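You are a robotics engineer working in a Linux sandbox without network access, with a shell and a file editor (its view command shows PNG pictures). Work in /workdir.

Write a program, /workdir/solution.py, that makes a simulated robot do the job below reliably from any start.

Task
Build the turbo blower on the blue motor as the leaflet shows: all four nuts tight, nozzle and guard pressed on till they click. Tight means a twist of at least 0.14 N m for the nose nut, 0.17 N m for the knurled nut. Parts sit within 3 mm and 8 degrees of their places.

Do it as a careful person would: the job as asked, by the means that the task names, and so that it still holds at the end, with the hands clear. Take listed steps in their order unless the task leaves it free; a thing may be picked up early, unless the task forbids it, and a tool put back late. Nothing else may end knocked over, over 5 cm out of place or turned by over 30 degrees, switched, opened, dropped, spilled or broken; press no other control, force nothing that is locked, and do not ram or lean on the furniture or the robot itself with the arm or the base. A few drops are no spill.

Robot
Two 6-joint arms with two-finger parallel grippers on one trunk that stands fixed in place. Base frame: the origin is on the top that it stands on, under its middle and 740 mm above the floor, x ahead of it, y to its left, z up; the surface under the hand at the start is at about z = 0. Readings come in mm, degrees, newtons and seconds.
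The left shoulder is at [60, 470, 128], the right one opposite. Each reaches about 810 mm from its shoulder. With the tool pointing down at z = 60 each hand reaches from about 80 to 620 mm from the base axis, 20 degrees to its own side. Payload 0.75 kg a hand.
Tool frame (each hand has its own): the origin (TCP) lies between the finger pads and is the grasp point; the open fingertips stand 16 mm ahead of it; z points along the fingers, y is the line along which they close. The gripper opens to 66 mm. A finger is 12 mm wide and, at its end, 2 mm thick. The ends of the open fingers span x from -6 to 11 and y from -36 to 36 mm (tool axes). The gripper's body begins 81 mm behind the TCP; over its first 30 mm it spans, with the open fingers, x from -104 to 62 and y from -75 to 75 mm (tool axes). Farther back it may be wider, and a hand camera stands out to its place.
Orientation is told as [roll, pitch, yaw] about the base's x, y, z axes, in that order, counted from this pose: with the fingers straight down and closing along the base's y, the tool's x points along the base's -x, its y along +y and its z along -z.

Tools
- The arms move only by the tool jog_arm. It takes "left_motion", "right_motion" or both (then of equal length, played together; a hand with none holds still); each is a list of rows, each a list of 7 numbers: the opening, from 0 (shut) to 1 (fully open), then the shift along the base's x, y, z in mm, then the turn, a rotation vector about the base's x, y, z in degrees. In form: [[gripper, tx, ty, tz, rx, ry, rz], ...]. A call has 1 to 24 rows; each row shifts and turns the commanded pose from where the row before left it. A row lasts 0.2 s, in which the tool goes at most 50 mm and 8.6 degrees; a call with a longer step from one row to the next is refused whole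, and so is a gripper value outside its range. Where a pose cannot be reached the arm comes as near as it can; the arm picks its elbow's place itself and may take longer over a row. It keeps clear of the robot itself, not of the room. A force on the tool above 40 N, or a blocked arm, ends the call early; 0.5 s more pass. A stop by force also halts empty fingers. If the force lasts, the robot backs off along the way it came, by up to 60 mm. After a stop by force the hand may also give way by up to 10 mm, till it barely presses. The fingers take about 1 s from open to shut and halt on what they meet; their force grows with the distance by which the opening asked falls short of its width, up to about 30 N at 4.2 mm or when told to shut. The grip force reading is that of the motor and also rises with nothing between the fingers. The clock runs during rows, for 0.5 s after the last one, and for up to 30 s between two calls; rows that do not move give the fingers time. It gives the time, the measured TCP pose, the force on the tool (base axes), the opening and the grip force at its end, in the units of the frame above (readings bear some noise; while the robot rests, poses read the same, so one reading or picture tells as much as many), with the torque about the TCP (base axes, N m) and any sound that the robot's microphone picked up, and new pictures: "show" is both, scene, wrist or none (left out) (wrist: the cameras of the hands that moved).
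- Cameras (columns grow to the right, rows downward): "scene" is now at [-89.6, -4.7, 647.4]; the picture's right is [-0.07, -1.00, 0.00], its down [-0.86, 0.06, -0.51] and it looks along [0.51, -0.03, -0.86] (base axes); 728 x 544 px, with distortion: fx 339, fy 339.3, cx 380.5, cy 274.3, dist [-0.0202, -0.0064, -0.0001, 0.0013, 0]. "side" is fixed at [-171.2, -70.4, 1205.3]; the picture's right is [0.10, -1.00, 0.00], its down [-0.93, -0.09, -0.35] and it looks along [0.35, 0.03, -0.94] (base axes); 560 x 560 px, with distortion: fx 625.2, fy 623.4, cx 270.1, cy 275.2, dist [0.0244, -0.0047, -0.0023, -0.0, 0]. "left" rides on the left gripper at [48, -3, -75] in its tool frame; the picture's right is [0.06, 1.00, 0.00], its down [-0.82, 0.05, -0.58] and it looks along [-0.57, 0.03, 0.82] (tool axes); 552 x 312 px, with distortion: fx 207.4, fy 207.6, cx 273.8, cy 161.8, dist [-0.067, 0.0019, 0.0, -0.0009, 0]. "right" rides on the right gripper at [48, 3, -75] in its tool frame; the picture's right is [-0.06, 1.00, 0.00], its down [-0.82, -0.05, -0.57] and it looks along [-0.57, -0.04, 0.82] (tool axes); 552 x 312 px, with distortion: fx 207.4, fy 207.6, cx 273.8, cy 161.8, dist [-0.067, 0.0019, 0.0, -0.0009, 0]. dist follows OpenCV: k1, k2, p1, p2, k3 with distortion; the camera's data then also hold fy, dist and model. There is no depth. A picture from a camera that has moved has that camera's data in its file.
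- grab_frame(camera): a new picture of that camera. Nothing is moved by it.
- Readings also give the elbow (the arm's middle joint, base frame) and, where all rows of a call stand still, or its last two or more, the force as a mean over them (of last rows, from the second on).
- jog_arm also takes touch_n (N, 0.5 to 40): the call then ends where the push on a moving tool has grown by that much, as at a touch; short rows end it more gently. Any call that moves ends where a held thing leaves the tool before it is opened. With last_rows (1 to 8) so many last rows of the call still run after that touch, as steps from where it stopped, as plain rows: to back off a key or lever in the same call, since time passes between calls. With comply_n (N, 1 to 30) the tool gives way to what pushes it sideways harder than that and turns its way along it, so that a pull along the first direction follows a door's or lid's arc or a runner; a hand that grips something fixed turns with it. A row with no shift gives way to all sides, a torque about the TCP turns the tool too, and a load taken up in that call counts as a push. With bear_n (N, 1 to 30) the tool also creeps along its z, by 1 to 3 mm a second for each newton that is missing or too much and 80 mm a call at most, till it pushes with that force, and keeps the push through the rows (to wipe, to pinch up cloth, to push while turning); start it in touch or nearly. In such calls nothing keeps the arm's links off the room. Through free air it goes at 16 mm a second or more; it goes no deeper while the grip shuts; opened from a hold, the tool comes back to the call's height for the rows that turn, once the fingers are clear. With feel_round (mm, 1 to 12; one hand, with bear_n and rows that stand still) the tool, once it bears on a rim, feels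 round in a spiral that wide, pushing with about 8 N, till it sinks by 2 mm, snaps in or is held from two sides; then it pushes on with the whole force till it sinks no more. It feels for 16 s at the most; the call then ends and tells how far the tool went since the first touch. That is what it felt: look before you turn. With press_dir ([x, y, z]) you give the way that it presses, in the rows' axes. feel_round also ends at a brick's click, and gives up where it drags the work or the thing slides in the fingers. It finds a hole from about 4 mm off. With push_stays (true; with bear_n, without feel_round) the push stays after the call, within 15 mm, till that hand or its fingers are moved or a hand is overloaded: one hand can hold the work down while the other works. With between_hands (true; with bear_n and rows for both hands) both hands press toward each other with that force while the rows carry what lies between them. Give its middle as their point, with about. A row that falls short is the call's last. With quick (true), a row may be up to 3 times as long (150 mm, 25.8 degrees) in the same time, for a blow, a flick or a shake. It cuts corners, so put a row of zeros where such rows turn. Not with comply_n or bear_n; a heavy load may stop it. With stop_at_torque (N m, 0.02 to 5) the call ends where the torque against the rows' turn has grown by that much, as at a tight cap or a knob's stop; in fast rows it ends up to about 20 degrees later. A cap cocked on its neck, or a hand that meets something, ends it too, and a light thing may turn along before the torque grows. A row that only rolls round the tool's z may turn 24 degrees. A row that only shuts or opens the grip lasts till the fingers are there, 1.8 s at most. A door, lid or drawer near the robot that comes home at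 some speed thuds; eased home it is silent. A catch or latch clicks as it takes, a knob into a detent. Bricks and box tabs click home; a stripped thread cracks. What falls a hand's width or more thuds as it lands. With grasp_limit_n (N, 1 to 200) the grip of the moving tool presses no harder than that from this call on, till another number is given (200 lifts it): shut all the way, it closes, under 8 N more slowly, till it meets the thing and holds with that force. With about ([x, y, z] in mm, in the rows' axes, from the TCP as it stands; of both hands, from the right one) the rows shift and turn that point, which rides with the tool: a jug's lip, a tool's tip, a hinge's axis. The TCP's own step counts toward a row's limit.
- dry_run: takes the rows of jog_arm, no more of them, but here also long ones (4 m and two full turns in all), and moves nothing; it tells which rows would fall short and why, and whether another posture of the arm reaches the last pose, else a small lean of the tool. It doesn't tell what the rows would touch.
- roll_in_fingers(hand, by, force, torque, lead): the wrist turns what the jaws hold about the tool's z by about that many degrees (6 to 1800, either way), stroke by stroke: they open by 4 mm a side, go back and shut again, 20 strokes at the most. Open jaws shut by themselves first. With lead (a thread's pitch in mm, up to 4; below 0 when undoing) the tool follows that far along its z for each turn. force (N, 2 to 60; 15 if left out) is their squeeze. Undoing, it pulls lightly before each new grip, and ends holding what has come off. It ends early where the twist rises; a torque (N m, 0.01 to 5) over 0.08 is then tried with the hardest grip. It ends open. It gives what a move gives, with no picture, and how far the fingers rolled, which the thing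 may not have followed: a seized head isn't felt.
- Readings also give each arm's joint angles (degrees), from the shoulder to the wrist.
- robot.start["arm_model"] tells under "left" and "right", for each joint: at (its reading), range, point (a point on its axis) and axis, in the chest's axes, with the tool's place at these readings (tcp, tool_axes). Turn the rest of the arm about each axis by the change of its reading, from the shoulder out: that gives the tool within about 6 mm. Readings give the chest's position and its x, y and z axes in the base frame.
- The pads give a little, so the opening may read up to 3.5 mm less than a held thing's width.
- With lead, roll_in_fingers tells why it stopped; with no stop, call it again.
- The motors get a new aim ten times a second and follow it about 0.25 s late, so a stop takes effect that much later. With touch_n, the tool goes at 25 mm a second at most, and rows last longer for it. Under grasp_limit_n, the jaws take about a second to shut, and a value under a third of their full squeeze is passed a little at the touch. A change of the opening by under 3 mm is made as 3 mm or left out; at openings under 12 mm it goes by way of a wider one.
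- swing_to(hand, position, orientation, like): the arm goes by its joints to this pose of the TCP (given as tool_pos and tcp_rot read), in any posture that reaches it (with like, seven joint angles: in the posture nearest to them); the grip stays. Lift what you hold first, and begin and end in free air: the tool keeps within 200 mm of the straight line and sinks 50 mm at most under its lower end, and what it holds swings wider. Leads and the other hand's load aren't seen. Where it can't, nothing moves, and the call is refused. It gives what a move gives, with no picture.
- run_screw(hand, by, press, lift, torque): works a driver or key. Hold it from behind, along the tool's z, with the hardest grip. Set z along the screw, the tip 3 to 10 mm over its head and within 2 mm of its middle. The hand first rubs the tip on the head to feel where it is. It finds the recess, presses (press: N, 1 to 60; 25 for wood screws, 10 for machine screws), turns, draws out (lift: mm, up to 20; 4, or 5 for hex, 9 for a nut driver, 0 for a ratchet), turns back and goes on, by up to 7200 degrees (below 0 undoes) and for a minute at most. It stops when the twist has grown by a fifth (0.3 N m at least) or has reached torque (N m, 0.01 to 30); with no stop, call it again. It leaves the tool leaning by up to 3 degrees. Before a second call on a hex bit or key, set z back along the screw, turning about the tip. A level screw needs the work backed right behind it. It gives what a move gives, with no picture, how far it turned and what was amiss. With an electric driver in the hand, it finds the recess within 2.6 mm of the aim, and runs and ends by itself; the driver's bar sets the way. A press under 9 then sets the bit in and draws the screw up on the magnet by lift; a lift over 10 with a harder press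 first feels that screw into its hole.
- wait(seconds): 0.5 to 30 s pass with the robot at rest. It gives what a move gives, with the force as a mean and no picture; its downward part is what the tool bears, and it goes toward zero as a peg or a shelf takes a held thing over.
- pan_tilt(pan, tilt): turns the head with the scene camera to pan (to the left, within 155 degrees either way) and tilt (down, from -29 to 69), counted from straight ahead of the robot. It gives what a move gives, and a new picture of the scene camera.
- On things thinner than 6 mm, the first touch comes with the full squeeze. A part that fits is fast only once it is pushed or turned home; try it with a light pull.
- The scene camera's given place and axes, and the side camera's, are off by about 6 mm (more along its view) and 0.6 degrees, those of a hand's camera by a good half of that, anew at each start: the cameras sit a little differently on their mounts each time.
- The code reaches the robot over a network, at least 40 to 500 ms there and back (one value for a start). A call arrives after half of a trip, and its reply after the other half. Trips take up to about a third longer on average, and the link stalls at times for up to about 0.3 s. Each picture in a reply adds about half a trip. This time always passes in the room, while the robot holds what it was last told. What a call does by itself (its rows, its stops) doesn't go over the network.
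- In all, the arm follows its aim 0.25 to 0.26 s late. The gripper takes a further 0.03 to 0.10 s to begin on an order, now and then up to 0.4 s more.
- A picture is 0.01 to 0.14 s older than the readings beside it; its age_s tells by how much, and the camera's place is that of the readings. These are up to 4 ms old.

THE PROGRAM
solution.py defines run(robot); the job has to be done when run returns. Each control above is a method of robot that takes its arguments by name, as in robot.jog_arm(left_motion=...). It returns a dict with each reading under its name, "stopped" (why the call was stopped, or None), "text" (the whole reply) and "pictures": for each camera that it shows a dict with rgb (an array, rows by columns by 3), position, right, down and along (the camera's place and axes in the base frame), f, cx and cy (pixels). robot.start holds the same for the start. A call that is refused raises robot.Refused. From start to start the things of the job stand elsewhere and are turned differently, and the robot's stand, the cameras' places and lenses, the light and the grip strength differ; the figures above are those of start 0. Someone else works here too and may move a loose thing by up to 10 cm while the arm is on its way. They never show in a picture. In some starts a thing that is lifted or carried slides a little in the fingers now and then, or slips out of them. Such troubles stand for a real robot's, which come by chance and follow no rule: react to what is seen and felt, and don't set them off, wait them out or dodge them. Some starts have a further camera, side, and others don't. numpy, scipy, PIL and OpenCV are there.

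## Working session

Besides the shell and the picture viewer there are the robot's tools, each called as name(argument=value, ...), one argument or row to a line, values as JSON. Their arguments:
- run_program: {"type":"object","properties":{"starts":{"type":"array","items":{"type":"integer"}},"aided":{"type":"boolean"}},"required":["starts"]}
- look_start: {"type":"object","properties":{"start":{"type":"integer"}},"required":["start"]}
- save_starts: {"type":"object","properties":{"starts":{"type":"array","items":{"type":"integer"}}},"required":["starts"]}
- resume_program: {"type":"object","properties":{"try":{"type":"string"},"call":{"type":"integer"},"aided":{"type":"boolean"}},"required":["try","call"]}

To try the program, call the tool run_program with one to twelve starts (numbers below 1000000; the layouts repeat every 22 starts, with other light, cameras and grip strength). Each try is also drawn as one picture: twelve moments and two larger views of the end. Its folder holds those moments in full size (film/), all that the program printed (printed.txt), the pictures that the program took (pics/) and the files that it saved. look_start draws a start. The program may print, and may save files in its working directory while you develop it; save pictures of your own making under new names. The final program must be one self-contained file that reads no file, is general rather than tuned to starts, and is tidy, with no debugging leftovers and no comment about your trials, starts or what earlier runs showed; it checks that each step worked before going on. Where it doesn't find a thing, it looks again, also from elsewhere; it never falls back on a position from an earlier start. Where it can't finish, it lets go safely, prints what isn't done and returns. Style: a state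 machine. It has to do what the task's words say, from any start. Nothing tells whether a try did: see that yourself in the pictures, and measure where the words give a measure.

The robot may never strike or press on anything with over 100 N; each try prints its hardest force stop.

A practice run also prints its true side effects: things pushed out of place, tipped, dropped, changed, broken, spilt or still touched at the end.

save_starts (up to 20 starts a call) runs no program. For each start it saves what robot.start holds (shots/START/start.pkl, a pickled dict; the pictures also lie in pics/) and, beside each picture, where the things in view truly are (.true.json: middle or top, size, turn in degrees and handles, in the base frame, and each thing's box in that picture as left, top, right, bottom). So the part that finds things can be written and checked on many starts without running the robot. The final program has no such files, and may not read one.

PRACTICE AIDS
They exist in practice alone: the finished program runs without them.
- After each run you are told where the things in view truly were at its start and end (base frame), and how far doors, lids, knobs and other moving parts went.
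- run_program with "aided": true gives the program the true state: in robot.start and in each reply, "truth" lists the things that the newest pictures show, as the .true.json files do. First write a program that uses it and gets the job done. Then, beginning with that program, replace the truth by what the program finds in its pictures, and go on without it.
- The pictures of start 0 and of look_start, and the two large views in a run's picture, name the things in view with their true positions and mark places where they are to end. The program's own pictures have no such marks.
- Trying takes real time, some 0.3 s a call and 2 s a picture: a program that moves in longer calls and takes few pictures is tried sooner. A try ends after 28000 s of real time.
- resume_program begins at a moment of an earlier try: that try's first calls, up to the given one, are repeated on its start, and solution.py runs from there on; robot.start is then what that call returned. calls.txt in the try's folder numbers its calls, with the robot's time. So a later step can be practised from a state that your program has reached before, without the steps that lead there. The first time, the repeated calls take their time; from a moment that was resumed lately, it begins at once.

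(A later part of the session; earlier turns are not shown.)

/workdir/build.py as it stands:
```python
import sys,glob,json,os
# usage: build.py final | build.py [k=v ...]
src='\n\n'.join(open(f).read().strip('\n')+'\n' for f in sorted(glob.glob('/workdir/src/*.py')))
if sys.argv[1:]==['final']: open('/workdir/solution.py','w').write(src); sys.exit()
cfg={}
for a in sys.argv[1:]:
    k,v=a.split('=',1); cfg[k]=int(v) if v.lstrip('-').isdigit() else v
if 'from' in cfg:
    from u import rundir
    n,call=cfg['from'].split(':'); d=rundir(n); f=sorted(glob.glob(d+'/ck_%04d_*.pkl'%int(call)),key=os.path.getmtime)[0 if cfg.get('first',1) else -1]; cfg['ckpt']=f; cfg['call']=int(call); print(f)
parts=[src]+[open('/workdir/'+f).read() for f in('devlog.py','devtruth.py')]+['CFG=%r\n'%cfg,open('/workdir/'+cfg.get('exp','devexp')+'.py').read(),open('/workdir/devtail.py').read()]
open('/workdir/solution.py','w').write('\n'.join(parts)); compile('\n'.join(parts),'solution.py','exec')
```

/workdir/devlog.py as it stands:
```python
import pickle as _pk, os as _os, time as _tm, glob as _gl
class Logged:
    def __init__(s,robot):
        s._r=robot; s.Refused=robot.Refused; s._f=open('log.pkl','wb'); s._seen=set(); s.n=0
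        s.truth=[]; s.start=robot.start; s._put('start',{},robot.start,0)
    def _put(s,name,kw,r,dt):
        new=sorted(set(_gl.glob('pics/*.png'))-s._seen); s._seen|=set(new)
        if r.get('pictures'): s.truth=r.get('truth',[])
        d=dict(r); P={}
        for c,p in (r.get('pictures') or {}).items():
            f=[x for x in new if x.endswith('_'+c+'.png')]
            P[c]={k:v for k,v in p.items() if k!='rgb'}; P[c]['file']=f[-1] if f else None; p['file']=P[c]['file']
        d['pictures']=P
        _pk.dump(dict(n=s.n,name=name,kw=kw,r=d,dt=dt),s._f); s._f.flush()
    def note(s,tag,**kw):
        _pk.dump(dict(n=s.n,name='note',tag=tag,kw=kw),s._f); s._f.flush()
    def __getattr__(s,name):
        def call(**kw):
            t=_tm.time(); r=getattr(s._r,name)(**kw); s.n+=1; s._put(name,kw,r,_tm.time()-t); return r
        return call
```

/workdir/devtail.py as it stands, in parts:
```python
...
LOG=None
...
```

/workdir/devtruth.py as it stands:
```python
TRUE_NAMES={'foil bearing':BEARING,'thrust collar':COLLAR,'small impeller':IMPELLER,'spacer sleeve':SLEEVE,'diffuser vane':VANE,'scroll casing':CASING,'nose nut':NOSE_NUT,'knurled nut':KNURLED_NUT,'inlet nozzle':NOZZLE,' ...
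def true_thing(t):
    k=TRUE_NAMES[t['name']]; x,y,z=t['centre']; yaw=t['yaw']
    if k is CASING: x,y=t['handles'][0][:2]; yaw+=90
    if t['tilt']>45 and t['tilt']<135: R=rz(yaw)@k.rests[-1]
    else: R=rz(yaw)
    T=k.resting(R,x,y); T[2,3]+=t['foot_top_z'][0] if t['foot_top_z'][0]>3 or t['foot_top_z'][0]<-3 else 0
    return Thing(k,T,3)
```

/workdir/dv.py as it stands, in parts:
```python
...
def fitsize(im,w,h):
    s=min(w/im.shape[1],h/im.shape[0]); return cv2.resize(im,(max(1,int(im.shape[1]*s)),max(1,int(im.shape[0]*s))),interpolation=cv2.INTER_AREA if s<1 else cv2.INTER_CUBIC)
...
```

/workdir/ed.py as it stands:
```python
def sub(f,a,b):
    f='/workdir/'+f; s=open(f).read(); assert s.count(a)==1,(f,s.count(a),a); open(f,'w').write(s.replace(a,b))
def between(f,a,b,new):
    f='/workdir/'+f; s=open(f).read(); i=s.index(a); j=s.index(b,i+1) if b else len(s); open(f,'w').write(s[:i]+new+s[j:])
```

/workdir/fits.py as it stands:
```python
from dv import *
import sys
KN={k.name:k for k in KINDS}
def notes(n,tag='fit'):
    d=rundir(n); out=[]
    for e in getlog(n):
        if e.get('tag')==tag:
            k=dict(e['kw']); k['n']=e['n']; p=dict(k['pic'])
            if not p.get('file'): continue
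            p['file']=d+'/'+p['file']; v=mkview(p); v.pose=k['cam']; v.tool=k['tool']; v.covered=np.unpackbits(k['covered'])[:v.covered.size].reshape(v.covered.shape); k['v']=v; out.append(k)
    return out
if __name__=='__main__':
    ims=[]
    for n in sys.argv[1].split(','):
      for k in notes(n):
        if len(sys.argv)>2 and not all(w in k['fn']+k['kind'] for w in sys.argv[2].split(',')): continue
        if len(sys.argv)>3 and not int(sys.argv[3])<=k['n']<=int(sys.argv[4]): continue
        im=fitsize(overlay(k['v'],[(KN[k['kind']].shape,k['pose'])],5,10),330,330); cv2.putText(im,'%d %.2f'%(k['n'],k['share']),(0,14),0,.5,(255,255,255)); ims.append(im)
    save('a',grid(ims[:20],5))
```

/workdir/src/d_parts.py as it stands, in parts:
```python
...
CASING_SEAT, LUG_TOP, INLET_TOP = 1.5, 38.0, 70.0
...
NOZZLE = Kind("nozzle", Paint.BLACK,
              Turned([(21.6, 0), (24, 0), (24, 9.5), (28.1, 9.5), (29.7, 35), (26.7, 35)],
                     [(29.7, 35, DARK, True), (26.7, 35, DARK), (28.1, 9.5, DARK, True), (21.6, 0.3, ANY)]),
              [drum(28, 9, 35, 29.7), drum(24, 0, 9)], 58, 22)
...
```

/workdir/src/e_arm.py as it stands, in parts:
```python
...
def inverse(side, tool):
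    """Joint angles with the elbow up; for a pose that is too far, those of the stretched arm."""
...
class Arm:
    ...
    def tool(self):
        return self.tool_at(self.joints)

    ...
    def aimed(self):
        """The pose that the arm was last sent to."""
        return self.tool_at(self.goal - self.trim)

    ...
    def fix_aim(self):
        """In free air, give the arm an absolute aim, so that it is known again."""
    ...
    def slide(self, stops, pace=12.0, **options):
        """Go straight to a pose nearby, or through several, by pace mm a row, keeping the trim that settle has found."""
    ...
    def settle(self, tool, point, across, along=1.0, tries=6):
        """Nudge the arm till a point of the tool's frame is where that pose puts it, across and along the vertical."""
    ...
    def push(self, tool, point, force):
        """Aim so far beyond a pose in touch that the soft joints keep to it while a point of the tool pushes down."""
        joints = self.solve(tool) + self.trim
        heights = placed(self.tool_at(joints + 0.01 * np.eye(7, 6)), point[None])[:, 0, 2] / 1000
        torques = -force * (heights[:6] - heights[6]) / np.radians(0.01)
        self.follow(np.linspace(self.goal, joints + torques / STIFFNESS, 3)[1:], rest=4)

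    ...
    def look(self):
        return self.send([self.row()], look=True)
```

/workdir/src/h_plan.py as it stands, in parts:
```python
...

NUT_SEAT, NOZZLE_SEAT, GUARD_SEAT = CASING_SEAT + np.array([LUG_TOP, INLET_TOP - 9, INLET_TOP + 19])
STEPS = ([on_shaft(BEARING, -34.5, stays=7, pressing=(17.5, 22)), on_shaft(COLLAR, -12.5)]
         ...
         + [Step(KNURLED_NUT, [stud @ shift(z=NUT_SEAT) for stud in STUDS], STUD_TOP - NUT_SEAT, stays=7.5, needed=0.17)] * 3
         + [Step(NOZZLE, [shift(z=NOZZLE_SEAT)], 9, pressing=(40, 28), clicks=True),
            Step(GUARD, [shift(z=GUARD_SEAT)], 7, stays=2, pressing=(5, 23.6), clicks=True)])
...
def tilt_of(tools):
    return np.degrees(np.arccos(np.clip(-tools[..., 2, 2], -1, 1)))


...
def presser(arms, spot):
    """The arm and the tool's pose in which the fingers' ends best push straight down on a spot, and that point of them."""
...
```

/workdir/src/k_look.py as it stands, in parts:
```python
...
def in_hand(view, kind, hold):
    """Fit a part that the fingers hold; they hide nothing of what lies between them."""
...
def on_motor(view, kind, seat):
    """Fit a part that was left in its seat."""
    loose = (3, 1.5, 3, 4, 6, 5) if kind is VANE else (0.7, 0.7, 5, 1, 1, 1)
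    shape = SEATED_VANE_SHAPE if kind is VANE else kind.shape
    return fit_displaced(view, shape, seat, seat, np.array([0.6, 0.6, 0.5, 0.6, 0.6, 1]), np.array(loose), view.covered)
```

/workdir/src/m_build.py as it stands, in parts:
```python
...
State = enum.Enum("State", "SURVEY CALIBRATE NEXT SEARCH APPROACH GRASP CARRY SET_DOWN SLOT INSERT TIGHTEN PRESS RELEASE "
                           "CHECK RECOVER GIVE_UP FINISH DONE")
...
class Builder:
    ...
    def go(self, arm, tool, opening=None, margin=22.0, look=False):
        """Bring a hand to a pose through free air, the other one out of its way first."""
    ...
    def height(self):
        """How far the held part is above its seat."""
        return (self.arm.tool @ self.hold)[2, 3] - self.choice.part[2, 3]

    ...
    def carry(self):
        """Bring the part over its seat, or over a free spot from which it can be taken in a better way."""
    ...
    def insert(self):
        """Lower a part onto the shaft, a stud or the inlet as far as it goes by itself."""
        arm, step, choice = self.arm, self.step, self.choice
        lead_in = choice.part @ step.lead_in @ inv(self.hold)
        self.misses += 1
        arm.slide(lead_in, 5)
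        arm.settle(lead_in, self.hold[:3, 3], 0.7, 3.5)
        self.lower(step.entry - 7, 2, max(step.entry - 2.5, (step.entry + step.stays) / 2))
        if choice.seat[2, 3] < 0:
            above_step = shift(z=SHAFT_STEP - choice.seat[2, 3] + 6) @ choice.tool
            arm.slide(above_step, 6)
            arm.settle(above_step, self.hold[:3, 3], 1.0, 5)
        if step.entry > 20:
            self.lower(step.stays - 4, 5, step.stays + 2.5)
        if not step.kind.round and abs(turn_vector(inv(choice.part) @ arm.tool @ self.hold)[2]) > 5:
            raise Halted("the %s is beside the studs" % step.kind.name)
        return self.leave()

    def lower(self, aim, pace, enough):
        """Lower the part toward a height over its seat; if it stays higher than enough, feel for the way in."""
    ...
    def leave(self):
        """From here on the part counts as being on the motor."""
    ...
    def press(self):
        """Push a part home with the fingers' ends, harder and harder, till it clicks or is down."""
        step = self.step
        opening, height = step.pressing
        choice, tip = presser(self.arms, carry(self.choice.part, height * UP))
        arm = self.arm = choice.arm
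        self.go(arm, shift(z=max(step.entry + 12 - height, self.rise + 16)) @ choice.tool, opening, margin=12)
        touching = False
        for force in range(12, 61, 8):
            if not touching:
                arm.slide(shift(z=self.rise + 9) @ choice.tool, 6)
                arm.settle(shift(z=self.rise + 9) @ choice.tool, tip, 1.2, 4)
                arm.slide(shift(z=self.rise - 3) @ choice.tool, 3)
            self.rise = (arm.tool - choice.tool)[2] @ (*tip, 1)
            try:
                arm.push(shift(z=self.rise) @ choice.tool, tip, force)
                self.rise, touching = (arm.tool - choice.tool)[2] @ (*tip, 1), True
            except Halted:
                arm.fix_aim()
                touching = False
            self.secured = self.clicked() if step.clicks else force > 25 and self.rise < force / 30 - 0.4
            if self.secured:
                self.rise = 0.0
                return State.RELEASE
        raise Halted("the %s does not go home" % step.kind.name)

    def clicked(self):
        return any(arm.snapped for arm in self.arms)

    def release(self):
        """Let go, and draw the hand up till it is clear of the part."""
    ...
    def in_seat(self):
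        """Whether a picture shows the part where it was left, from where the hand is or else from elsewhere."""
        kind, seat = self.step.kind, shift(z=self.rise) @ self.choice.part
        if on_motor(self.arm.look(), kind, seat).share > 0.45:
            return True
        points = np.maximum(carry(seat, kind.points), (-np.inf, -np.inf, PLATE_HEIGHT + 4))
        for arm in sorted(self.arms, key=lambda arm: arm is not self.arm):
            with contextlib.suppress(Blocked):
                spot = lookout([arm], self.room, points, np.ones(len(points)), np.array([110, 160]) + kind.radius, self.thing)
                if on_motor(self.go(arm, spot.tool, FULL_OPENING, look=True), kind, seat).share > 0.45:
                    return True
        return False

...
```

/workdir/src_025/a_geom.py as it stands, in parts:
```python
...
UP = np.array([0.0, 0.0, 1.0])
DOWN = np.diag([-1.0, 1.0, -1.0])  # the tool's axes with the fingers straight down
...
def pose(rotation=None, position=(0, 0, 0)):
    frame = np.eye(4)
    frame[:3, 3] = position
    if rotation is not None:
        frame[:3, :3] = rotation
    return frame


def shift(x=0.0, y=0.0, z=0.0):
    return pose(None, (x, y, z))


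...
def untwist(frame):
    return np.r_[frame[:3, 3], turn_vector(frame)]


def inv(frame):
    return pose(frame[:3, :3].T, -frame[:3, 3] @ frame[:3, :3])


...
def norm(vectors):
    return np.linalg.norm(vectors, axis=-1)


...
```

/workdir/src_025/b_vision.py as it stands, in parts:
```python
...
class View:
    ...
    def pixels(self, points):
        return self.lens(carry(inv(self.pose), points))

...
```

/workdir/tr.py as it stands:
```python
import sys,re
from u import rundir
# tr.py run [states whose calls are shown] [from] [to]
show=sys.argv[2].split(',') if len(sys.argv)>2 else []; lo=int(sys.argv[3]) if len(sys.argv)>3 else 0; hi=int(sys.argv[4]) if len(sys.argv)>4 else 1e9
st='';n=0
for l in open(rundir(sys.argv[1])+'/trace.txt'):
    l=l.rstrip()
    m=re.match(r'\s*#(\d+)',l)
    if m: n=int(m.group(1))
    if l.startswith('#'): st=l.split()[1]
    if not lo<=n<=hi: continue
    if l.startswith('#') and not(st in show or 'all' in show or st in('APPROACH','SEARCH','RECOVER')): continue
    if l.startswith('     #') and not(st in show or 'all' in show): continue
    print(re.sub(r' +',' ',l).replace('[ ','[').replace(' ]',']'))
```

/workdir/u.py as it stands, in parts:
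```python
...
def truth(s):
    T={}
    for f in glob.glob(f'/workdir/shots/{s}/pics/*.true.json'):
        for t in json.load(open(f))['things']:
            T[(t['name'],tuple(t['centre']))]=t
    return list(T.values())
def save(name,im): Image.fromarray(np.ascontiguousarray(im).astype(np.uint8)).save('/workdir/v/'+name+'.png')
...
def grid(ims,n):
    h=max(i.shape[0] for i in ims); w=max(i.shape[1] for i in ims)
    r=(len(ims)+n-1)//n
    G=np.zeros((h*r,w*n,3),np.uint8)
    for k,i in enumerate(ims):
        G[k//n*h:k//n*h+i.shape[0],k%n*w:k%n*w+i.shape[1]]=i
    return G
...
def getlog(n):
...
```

View /workdir/v/a.png

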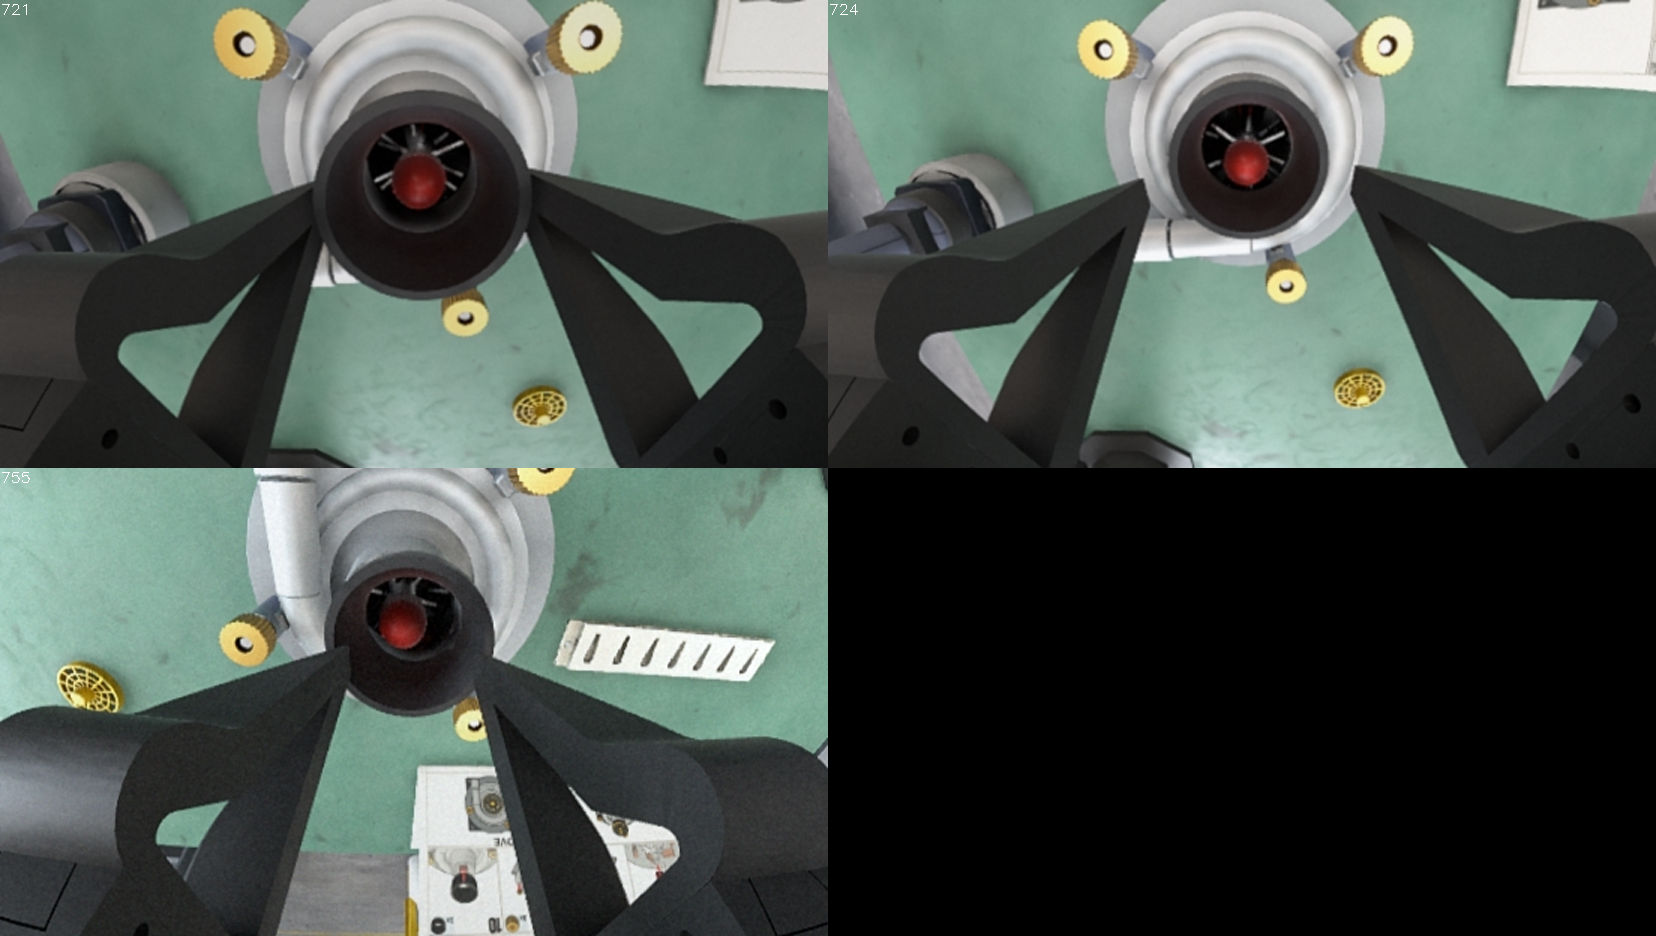

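```bash
cd /workdir && python - <<'EOF'
from fits import *
for t in truth(0)+truth(3):
    if any(w in t['name'] for w in('nozzle','guard','casing')): print({k:v for k,v in t.items() if k not in('box',)})
ims=[]
for run in ('25_2','25_3','24_0','24_3','30_2'):
    for k in notes(run):
        if k['kind']=='nozzle' and (k['fn'] in('examine','on_motor') ) and len(ims)<12 and k['n']<760:
            v=k['v']; at=v.pixels(carry(k['pose'],NOZZLE.points)); b=np.r_[at.min(0)-25,at.max(0)+25].astype(int).clip(0)
            im=(np.clip(v.colour[b[1]:b[3],b[0]:b[2]],0,1)**0.6*255).astype(np.uint8); im=fitsize(im,420,400); cv2.putText(im,'%s %d'%(run,k['n']),(0,14),0,.5,(255,255,255)); ims.append(im)
save('a',grid(ims,4))
EOF
```

```text
{'name': 'scroll casing', 'centre': [380.0, -275.0, 35.0], 'size': [157.0, 160.0, 70.0], 'yaw': 177.0, 'tilt': 0, 'foot_top_z': [0.0, 70.0], 'handles': [[388.0, -279.0, 55.0]]}
{'name': 'scroll casing', 'centre': [446.0, -204.0, 35.0], 'size': [157.0, 160.0, 70.0], 'yaw': -172.0, 'tilt': 0, 'foot_top_z': [0.0, 70.0], 'handles': [[455.0, -207.0, 55.0]]}
```

View /workdir/v/a.png

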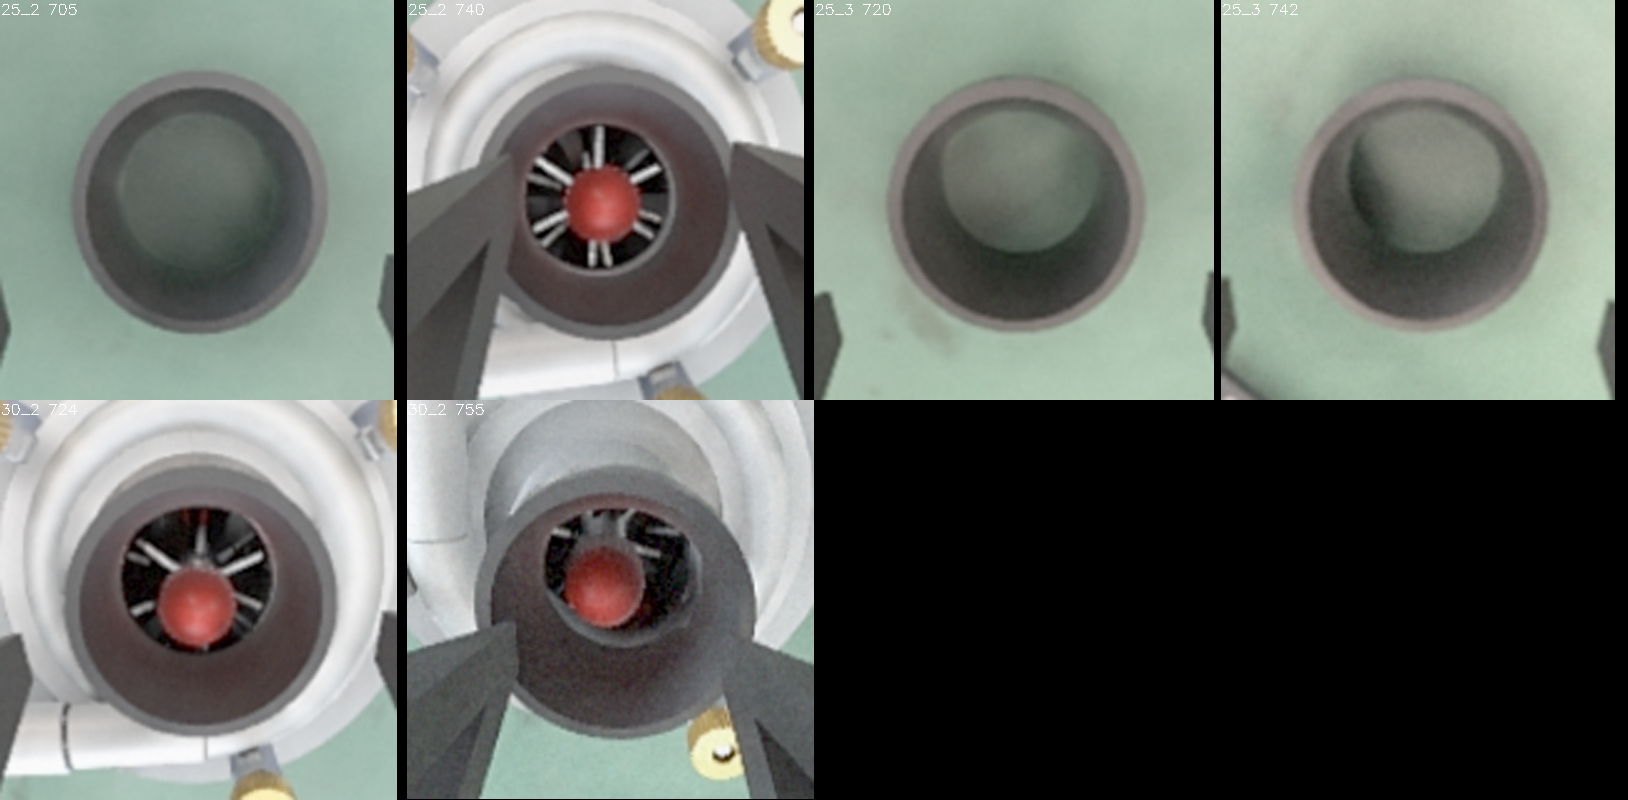

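```bash
cd /workdir && python tr.py 25_3 PRESS,INSERT 745 900 | grep -v "in_hand\|sharpen\|examine" | cut -c1-210 | head -50; python - <<'EOF'
from u import *
for run in ('25_2','25_3','25_0'):
    print(run,[(e['n'],e['r'].get('heard')) for e in getlog(run) if 'r' in e and e['r'].get('heard')])
EOF
```

```text
#750 INSERT nozzle left 2 cpu 71
 #751 l rows 3 w 58.4 gf 30 F [12. -20. 7.] rel [0.7 0.5 13.4 0.3 0. 0.2]
 #752 l rows 2 w 58.4 gf 30 F [12. -19. 6.] rel [-0.2 -0.1 11.4 0.3 0. 0.1]
 #753 l rows 7 w 58.4 gf 30 F [13. -18. 10.] rel [0.3 0.5 6.1 -0.2 -0.4 -0.1]
#753 PRESS nozzle left 2 cpu 71
 #754 l rows 3 w 66.1 gf 0 F [11. -16. 6.] rel [-0.1 -0.1 4.5 -0.6 0. -0.1]
 #755 l rows 6 w 66.1 gf 0 F [-12. 19. -9.] tips [0.2 -0.1 48.5] tw -0.02 rolled -60
 #756 l rows 3 w 39.9 gf 0 F [-3. 4. 0.] tips [0.2 -0.3 48.5] tw 0.02 rolled -60
 #757 l rows 2 w 39.9 gf 0 F [-9. 12. -5.] tips [2.8 1.4 48.6] tw 0.07 rolled -59
 #758 l rows 2 w 39.9 gf 0 F [-10. 18. -9.] tips [1.6 -1.3 48.4] tw 0.01 rolled -60
 #759 l rows 5 w 39.9 gf 0 F [14. -21. 8.] tips [1.9 -1.2 34.] tw -0.02 rolled -60
 #760 l rows 8 w 39.2 gf 0 F [8. -10. 9.] tips [1.4 -0.2 28.5] tw -0.03 rolled -59 {'bear_n': 8, 'press_dir': [0, 0, -1]}
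 #761 l rows 8 w 38.5 gf 0 F [10. -12. 21.] tips [1.7 0.1 27.3] tw -0.04 rolled -59 {'bear_n': 14, 'press_dir': [0, 0, -1]}
 #762 l rows 8 w 38.1 gf 0 F [7. -8. 27.] tips [1.9 0.3 26.2] tw -0.04 rolled -59 {'bear_n': 19, 'press_dir': [0, 0, -1]} snap
 on_motor nozzle share 0.88 n 176 seen 0.73 [0.5 0.7 -1.7 0.2 0.1 -0.] near 0.88 far 0.89 [0.6 0.7 -1.9 0.2 -0. -0.] at [324.8 51.8 160.8]
#765 APPROACH guard left 1 cpu 72
#784 APPROACH guard left 1 cpu 73
#793 INSERT guard left 1 cpu 74
 #794 l rows 3 w 14.3 gf 30 F [15. -22. 9.] rel [0.7 -0.7 10.5 0.4 0.3 0.]
 #795 l rows 2 w 14.3 gf 30 F [14. -21. 8.] rel [-0.6 0.9 10.5 0.4 0.3 0.]
 #796 l rows 2 w 14.3 gf 30 F [-12. 19. -9.] rel [0.2 -0.4 9.6 0.5 0.3 0.]
 #797 l rows 7 w 14.3 gf 30 F [14. -19. 8.] rel [-0.2 0. 2. 0.1 -0.1 0.]
#797 PRESS guard left 1 cpu 74
 #798 l rows 8 w 14.3 gf 30 F [9. -17. 14.] rel [-0.5 0. 1.8 -1. -0.5 0.] {'bear_n': 8, 'press_dir': [0, 0, -1]}
 #799 l rows 8 w 14.3 gf 30 F [9. -14. 21.] rel [-0.4 -0. 1.3 -2.2 -1.3 0.] {'bear_n': 14, 'press_dir': [0, 0, -1]}
 #800 l rows 8 w 14.7 gf 30 F [7. -10. 27.] rel [0. -0. 0.3 -3.1 -1.9 0.3] {'bear_n': 19, 'press_dir': [0, 0, -1]} snap
 on_motor guard share 0.80 n 101 seen 0.80 [-0.4 0.6 0.7 0.4 -0.7 0.] near 0.80 far 0.83 [-0.4 0.6 0.6 0.7 -1.3 0.] at [323.7 51.6 185.5]
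25_2 [(775, 'snap')]
25_3 [(762, 'snap'), (800, 'snap')]
25_0 []
```

```bash
cd /workdir && cat > exp_noz.py <<'EOF'
class Dev(Builder):
    def stop(s): return False
    def one(s):
        arm,step,c=s.arm,s.step,s.choice
        T=c.part@inv(s.hold); foot=s.hold[:3,3]
        def rel(tag):
            v=arm.look(); f=in_hand(v,NOZZLE,s.hold); print('RES',tag,'aim',(inv(c.part)@arm.aimed@s.hold)[:3,3],'kin',untwist(inv(c.part)@arm.tool@s.hold),'vis',untwist(inv(c.part)@f.pose),'%.2f'%f.share,arm.snapped)
        arm.slide(shift(z=14)@T,5); arm.settle(shift(z=14)@T,foot,0.7,3.5)
        arm.slide(shift(z=0)@T,2); rel('down')
        for d in ((7,0),(-7,0),(0,0),(0,7),(0,-7),(0,0)):
            arm.slide(shift(*d,1)@T,2); rel('side %s'%(d,))
        arm.slide(shift(z=14)@T,5); arm.settle(shift(z=14)@T,foot,0.7,3.5)
        arm.slide(shift(z=-5)@T,2); rel('rim')
        for F in (5,10,15,20,25,30,40):
            try: arm.push(shift(z=s.height())@T,foot,F); print('RES F',F,np.round(arm.reply[arm.side+'_contact_force']))
            except Halted as e: print('RES halted',F,str(e)[30:90]); arm.fix_aim()
            rel('F%d'%F)
            if arm.snapped: break
        return State.DONE
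EOF
python build.py from=25_2:717 exp=exp_noz
```

```text
/workdir/runs/025_start2/ck_0717_INSERT.pkl
```

resume_program(
  try="runs/025_start2",
  call=717,
  aided=true,
)

```text
start 2: the program ran to its end; ended at 1758 s after 39 calls; force stops 0; side effects: tb volute is still touched; picture: runs/031_start2/film.png
truly, at the start (base frame, mm): foil bearing middle [191.0, 250.0, 11.0], turned -141.0 degrees; thrust collar middle [276.0, 487.0, 8.0], turned 101.0 degrees; small impeller middle [-37.0, 239.0, 23.0], turned 121.0 degrees; spacer sleeve middle [467.0, 223.0, 8.0], turned 94.0 degrees; diffuser vane middle [269.0, 176.0, 12.0], turned -146.0 degrees; diffuser vane middle [398.0, 163.0, 12.0], turned -48.0 degrees; diffuser vane middle [391.0, 346.0, 12.0], turned 109.0 degrees; diffuser vane middle [241.0, 341.0, 12.0], turned -61.0 degrees; diffuser vane middle [462.0, 464.0, 12.0], turned -180.0 degrees; diffuser vane middle [92.0, 44.0, 12.0], turned -143.0 degrees; diffuser vane middle [348.0, 170.0, 12.0], turned 146.0 degrees; scroll casing middle [386.0, -131.0, 35.0], turned 80.0 degrees; nose nut middle [338.0, -301.0, 10.0], turned 150.0 degrees; knurled nut middle [158.0, -306.0, 9.0], turned 104.0 degrees; knurled nut middle [144.0, -127.0, 9.0], turned -35.0 degrees; knurled nut middle [202.0, -113.0, 9.0], turned 161.0 degrees
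truly, at the end (base frame, mm): small impeller middle [270.0, 50.0, 108.0], turned -150.0 degrees; spacer sleeve middle [270.0, 50.0, 138.0], turned 135.0 degrees; scroll casing middle [266.0, 42.0, 119.0], turned -90.0 degrees; nose nut middle [270.0, 50.0, 158.0], turned 63.0 degrees; knurled nut middle [335.0, 96.0, 131.0], turned -55.0 degrees; knurled nut middle [291.0, -27.0, 131.0], turned 37.0 degrees; knurled nut middle [209.0, 102.0, 131.0], turned 167.0 degrees; inlet nozzle middle [271.0, 51.0, 164.0], turned -127.0 degrees; inlet guard middle [410.0, -285.0, 12.0], turned -177.0 degrees; leaflet middle [600.0, 293.0, 133.0], turned -89.0 degrees
end DONE left 2 built 16 calls 756 [] 0
```

```bash
cd /workdir && grep RES runs/031_start2/trace.txt | sed 's/ \+/ /g'
```

```text
RES down aim [-0. -0. 0.] kin [-0.4 -1.1 7.3 -0.1 0.4 0.4] vis [ 1. -0.6 7.5 0.1 0. 0.5] 0.88 False
RES side (7, 0) aim [-1.8 6.8 1. ] kin [-1.6 4.3 7.5 -0.5 -0. 0.6] vis [-0.3 5. 7.8 -0.3 -0.6 0.5] 0.87 False
RES side (-7, 0) aim [ 1.8 -6.8 1. ] kin [ 0.1 0.8 4.3 0.1 0.1 -0.2] vis [ 0.1 1.4 4.6 -0.1 2.3 0. ] 0.86 False
RES side (0, 0) aim [-0. -0. 1.] kin [-0.1 0.3 6.1 -0.1 0.2 0.1] vis [-1. 0.8 6.4 -0.8 4. 0.4] 0.75 False
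RES side (0, 7) aim [-6.8 -1.8 1. ] kin [-7.1 -2.6 7.7 -0.1 0.3 0.4] vis [-8. -2.4 8. -0.9 4.4 0.6] 0.79 False
RES side (0, -7) aim [6.8 1.8 1. ] kin [ 4.6 1.9 6.9 -0.3 0.1 0.3] vis [-0.1 1.3 8.2 -3.5 12.9 0.3] 0.77 False
RES side (0, 0) aim [-0. -0. 1.] kin [-0.3 -0.8 7.2 -0.2 0.3 0.3] vis [-1.3 -0.6 6.3 -0.6 1.9 0.1] 0.26 False
RES rim aim [-0. -0. -5.] kin [-0.1 1. 5.1 -0.2 0.6 0.3] vis [-4.9 0.3 6.3 -3.4 13.8 0.4] 0.76 False
RES F 5 [-10. -23. -8.]
RES F5 aim [ 1.1 0.2 -2.1] kin [ 0.9 1.1 5. -0.3 -0.5 -0.1] vis [-3.9 0.4 5.9 -3.5 12.5 -0. ] 0.76 False
RES F 10 [-2. -4. 8.]
RES F10 aim [ 2.3 0.3 -9.3] kin [ 2.4 1.7 4.5 -0.3 -1. -0. ] vis [-3.3 0.5 5.7 -4.1 13.9 -0.1] 0.72 False
RES F 15 [ 8. 18. 26.]
RES F15 aim [ 3.6 0.5 -17. ] kin [ 2.3 1.7 4.4 -0.3 -0.9 -0.1] vis [-3.4 0.4 5.8 -4. 13.9 -0.1] 0.72 False
RES F 20 [ 7. 16. 28.]
RES F20 aim [ 5. 0.6 -24.2] kin [ 2.2 1.6 4.4 -0.4 -0.8 -0. ] vis [-3.3 0.4 5.7 -4. 13.9 -0.1] 0.73 False
RES F 25 [ 8. 16. 32.]
RES F25 aim [ 6.5 0.7 -31.3] kin [ 2.6 1.5 3.4 -0.3 -0.9 -0. ] vis [ 1.9 1.8 4.1 -0.5 -0.2 -0.1] 0.23 False
RES F 30 [ 2. 6. 29.]
RES F30 aim [ 8.1 0.8 -39.3] kin [ 5. 2. -15.6 -0.5 -3.4 0.2] vis [ 4.7 2. -15.4 -0.5 -3.9 -0.2] 0.21 False
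RES F 40 [ 6. 10. 28.]
RES F40 aim [ 13.7 0.6 -72.2] kin [ 6.2 2.3 -35.8 -0.3 -3.7 0.4] vis [ 7.8 2.7 -36.1 -0.9 -2.8 -0.1] 0.09 False
```

```bash
cd /workdir && python - <<'EOF'
from u import *
for run in ('30_2','31_2','25_2','25_3'):
  n=0
  for e in getlog(run):
    if 'r' in e and e['r'].get('pictures') and (run[:2]!='25' or e['n']>715) and n<9:
        T=e['r'].get('truth'); n+=1
        x=[(t['name'][6:],t['centre'],t['tilt'],t['foot_top_z']) for t in T or [] if 'inlet' in t['name'] and t['centre'][2]>100]
        if x or n<3: print(run,e['n'],len(T) if T is not None else None,x)
EOF
```

```text
30_2 0 16 []
30_2 721 16 []
31_2 0 10 [('nozzle', [271.0, 48.0, 184.0], 0, [166.0, 202.0])]
31_2 724 10 [('nozzle', [269.0, 49.0, 172.0], 0, [154.0, 189.0])]
31_2 726 10 [('nozzle', [274.0, 49.0, 172.0], 1, [154.0, 190.0])]
31_2 728 10 [('nozzle', [270.0, 49.0, 169.0], 3, [149.0, 188.0])]
31_2 730 10 [('nozzle', [270.0, 50.0, 170.0], 5, [150.0, 191.0])]
31_2 732 10 [('nozzle', [269.0, 57.0, 172.0], 5, [151.0, 193.0])]
31_2 734 10 [('nozzle', [270.0, 46.0, 172.0], 13, [145.0, 198.0])]
31_2 736 10 [('nozzle', [269.0, 52.0, 172.0], 14, [145.0, 199.0])]
31_2 742 10 [('nozzle', [271.0, 51.0, 170.0], 14, [143.0, 197.0])]
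25_2 716 16 []
25_2 717 16 [('nozzle', [271.0, 48.0, 184.0], 0, [166.0, 202.0])]
25_2 724 16 [('nozzle', [270.0, 48.0, 172.0], 1, [154.0, 190.0])]
25_2 725 16 [('nozzle', [271.0, 51.0, 164.0], 1, [146.0, 182.0])]
25_2 740 16 [('nozzle', [270.0, 50.0, 164.0], 0, [146.0, 181.0])]
25_2 741 16 [('nozzle', [270.0, 50.0, 164.0], 0, [146.0, 181.0])]
25_2 743 16 [('nozzle', [270.0, 50.0, 164.0], 0, [146.0, 181.0])]
25_2 744 16 [('nozzle', [270.0, 50.0, 164.0], 0, [146.0, 181.0])]
25_2 750 16 [('nozzle', [270.0, 50.0, 164.0], 0, [146.0, 181.0])]
25_3 717 16 []
25_3 718 16 []
```

```bash
cd /workdir && cat > exp_noz.py <<'EOF'
class Dev(Builder):
    def stop(s): return False
    def one(s):
        arm,step,c=s.arm,s.step,s.choice
        def rel(tag,arm):
            v=arm.look(); f=on_motor(v,NOZZLE,c.part).both[1]; T=[(t['centre'],t['tilt'],t['foot_top_z']) for t in LOG.truth if 'nozzle' in t['name']]
            print('RES',tag,'tip',carry(arm.tool,(3.5,0,16))-c.part[:3,3],'vis',carry(f.pose,NOZZLE.middle)-c.part[:3,3],'%.1f'%tilt_of(f.pose@pose(DOWN)),'%.2f'%f.share,T,s.clicked(),np.round(arm.reply[arm.side+'_contact_force']),arm.width)
        s.leave(); s.release(); rel('let go',arm)
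        choice,tip=presser(s.arms,carry(c.part,28*UP)); arm=s.arm=choice.arm; T=choice.tool
        s.go(arm,shift(z=18)@T,40,margin=12); arm.slide(shift(z=9)@T,6); arm.settle(shift(z=9)@T,tip,1,4); rel('over',arm); arm.slide(shift(z=-3)@T,3); rel('touch',arm)
        for F in (4,8,12,16,20,24,28,32,36,40,48,56):
            try: arm.push(shift(z=(arm.tool-T)[2]@(*tip,1))@T,tip,F); print('RES F',F,np.round(arm.reply[arm.side+'_contact_force']),'dev',inverse(arm.side,arm.aim)-arm.joints)
            except Halted as e: print('RES halted',F,str(e)[10:90]); arm.fix_aim()
            rel('F%d'%F,arm)
            if s.clicked(): break
        return State.DONE
EOF
python build.py from=25_2:725 exp=exp_noz
```

```text
/workdir/runs/025_start2/ck_0725_PRESS.pkl
```

resume_program(
  try="runs/025_start2",
  call=725,
  aided=true,
)

```text
start 2: the program ran to its end; ended at 1743 s after 16 calls; force stops 0; side effects: tb nozzle is still touched; picture: runs/032_start2/film.png
truly, at the start (base frame, mm): foil bearing middle [191.0, 250.0, 11.0], turned -141.0 degrees; thrust collar middle [276.0, 487.0, 8.0], turned 101.0 degrees; small impeller middle [-37.0, 239.0, 23.0], turned 121.0 degrees; spacer sleeve middle [467.0, 223.0, 8.0], turned 94.0 degrees; diffuser vane middle [269.0, 176.0, 12.0], turned -146.0 degrees; diffuser vane middle [398.0, 163.0, 12.0], turned -48.0 degrees; diffuser vane middle [391.0, 346.0, 12.0], turned 109.0 degrees; diffuser vane middle [241.0, 341.0, 12.0], turned -61.0 degrees; diffuser vane middle [462.0, 464.0, 12.0], turned -180.0 degrees; diffuser vane middle [92.0, 44.0, 12.0], turned -143.0 degrees; diffuser vane middle [348.0, 170.0, 12.0], turned 146.0 degrees; scroll casing middle [386.0, -131.0, 35.0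], turned 80.0 degrees; nose nut middle [338.0, -301.0, 10.0], turned 150.0 degrees; knurled nut middle [158.0, -306.0, 9.0], turned 104.0 degrees; knurled nut middle [144.0, -127.0, 9.0], turned -35.0 degrees; knurled nut middle [202.0, -113.0, 9.0], turned 161.0 degrees
truly, at the end (base frame, mm): small impeller middle [270.0, 50.0, 108.0], turned -150.0 degrees; spacer sleeve middle [270.0, 50.0, 138.0], turned 135.0 degrees; scroll casing middle [266.0, 42.0, 119.0], turned -90.0 degrees; nose nut middle [270.0, 50.0, 158.0], turned 63.0 degrees; knurled nut middle [335.0, 96.0, 131.0], turned -55.0 degrees; knurled nut middle [291.0, -27.0, 131.0], turned 37.0 degrees; knurled nut middle [209.0, 102.0, 131.0], turned 167.0 degrees; inlet nozzle middle [271.0, 50.0, 163.0], turned -135.0 degrees; inlet guard middle [410.0, -285.0, 12.0], turned -177.0 degrees; leaflet middle [600.0, 293.0, 133.0], turned -89.0 degrees
end DONE left 2 built 17 calls 741 [] 0
```

```bash
cd /workdir && grep RES runs/032_start2/trace.txt | sed 's/ \+/ /g'
```

```text
#725 PRESS nozzle left 2 cpu 0
RES let go tip [ 1.2 4.5 47.7] vis [ 0.9 0. 17.3] 0.3 0.96 [([270.0, 50.0, 164.0], 0, [146.0, 181.0])] False [-10. -25. -11.] 66.0
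RES over tip [ 0.6 -0.4 36.6] vis [ 1.4 0.7 17.5] 0.9 0.91 [([270.0, 50.0, 164.0], 0, [146.0, 181.0])] False [ 7. -13. 6.] 39.6
RES touch tip [ 0.5 -0.1 25.7] vis [ 1.5 0.4 17.7] 0.7 0.89 [([270.0, 50.0, 164.0], 1, [146.0, 182.0])] False [ 9. -18. 7.] 39.2
RES F 4 [-5. 11. 0.] dev [ 0.3 -0.1 0.3 -0.3 -0.2 0.2]
RES F4 tip [ 0.6 0.6 24. ] vis [ 1.4 0.6 17.5] 1.0 0.93 [([270.0, 50.0, 164.0], 1, [146.0, 182.0])] False [-5. 12. 1.] 38.6
RES F 8 [ 4. -8. 19.] dev [ 0.3 0.3 0.6 -0.3 -0.3 0.2]
RES F8 tip [ 1. -0.2 22.7] vis [ 1.8 -0.1 17. ] 2.2 0.91 [([271.0, 50.0, 163.0], 2, [145.0, 182.0])] False [ 4. -7. 19.] 38.2
RES F 12 [ 2. -4. 24.] dev [ 0.3 0.8 0.8 -0.4 -0.6 0.4]
RES F12 tip [ 0.4 0.4 22.5] vis [ 1.7 0.5 16.1] 0.8 0.94 [([271.0, 50.0, 163.0], 0, [145.0, 180.0])] True [ 1. -2. 23.] 38.3
```

```bash
cd /workdir && cat > t.py <<'EOF'
from ed import *
M='src/m_build.py'
sub(M,"self.lower(step.entry - 7, 2, max(step.entry - 2.5, (step.entry + step.stays) / 2))","self.lower(max(step.entry - 10, step.stays - 5), 2, max(step.entry - 4, (step.entry + step.stays) / 2))")
sub(M,'''        if step.entry > 20:
            self.lower(step.stays - 4, 5, step.stays + 2.5)''','''        if step.entry - step.stays > 7:
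            self.lower(step.stays - 4, 5, step.stays + 2.8)''')
between(M,'''        touching = False
        for force in''','''            self.secured = self.clicked()''','''        touching, aside = False, np.zeros(2)
        for force in (8, 13, 18, 24, 30, 38, 46, 55):
            if not touching:
                arm.slide(shift(z=self.rise + 9) @ choice.tool, 6)
                arm.settle(shift(z=self.rise + 9) @ choice.tool, tip, 0.9, 4)
                arm.slide(shift(z=self.rise - 4) @ choice.tool, 3)
            *astray, self.rise = carry(arm.tool - choice.tool, tip)
            aside = np.clip(aside - np.multiply(astray, norm(astray) > 1), -6, 6)  # straightens a part that is cocked
            try:
                arm.push(shift(*aside, self.rise) @ choice.tool, tip, force)
                self.rise, touching = carry(arm.tool - choice.tool, tip)[2], True
            except Halted:
                arm.fix_aim()
                touching = False
''')
sub(M,"force > 25 and self.rise < force / 30 - 0.4","force > 20 and self.rise < force / 30 - 0.2")
sub('src/h_plan.py',"np.array([LUG_TOP, INLET_TOP - 9, INLET_TOP + 19])","np.array([LUG_TOP, INLET_TOP - 10.3, INLET_TOP + 19])")
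sub('src/h_plan.py',"9, pressing=(40, 28), clicks=True","9, stays=1, pressing=(40, 27), clicks=True")
EOF
python t.py; python build.py
```

```text
(no output)
```

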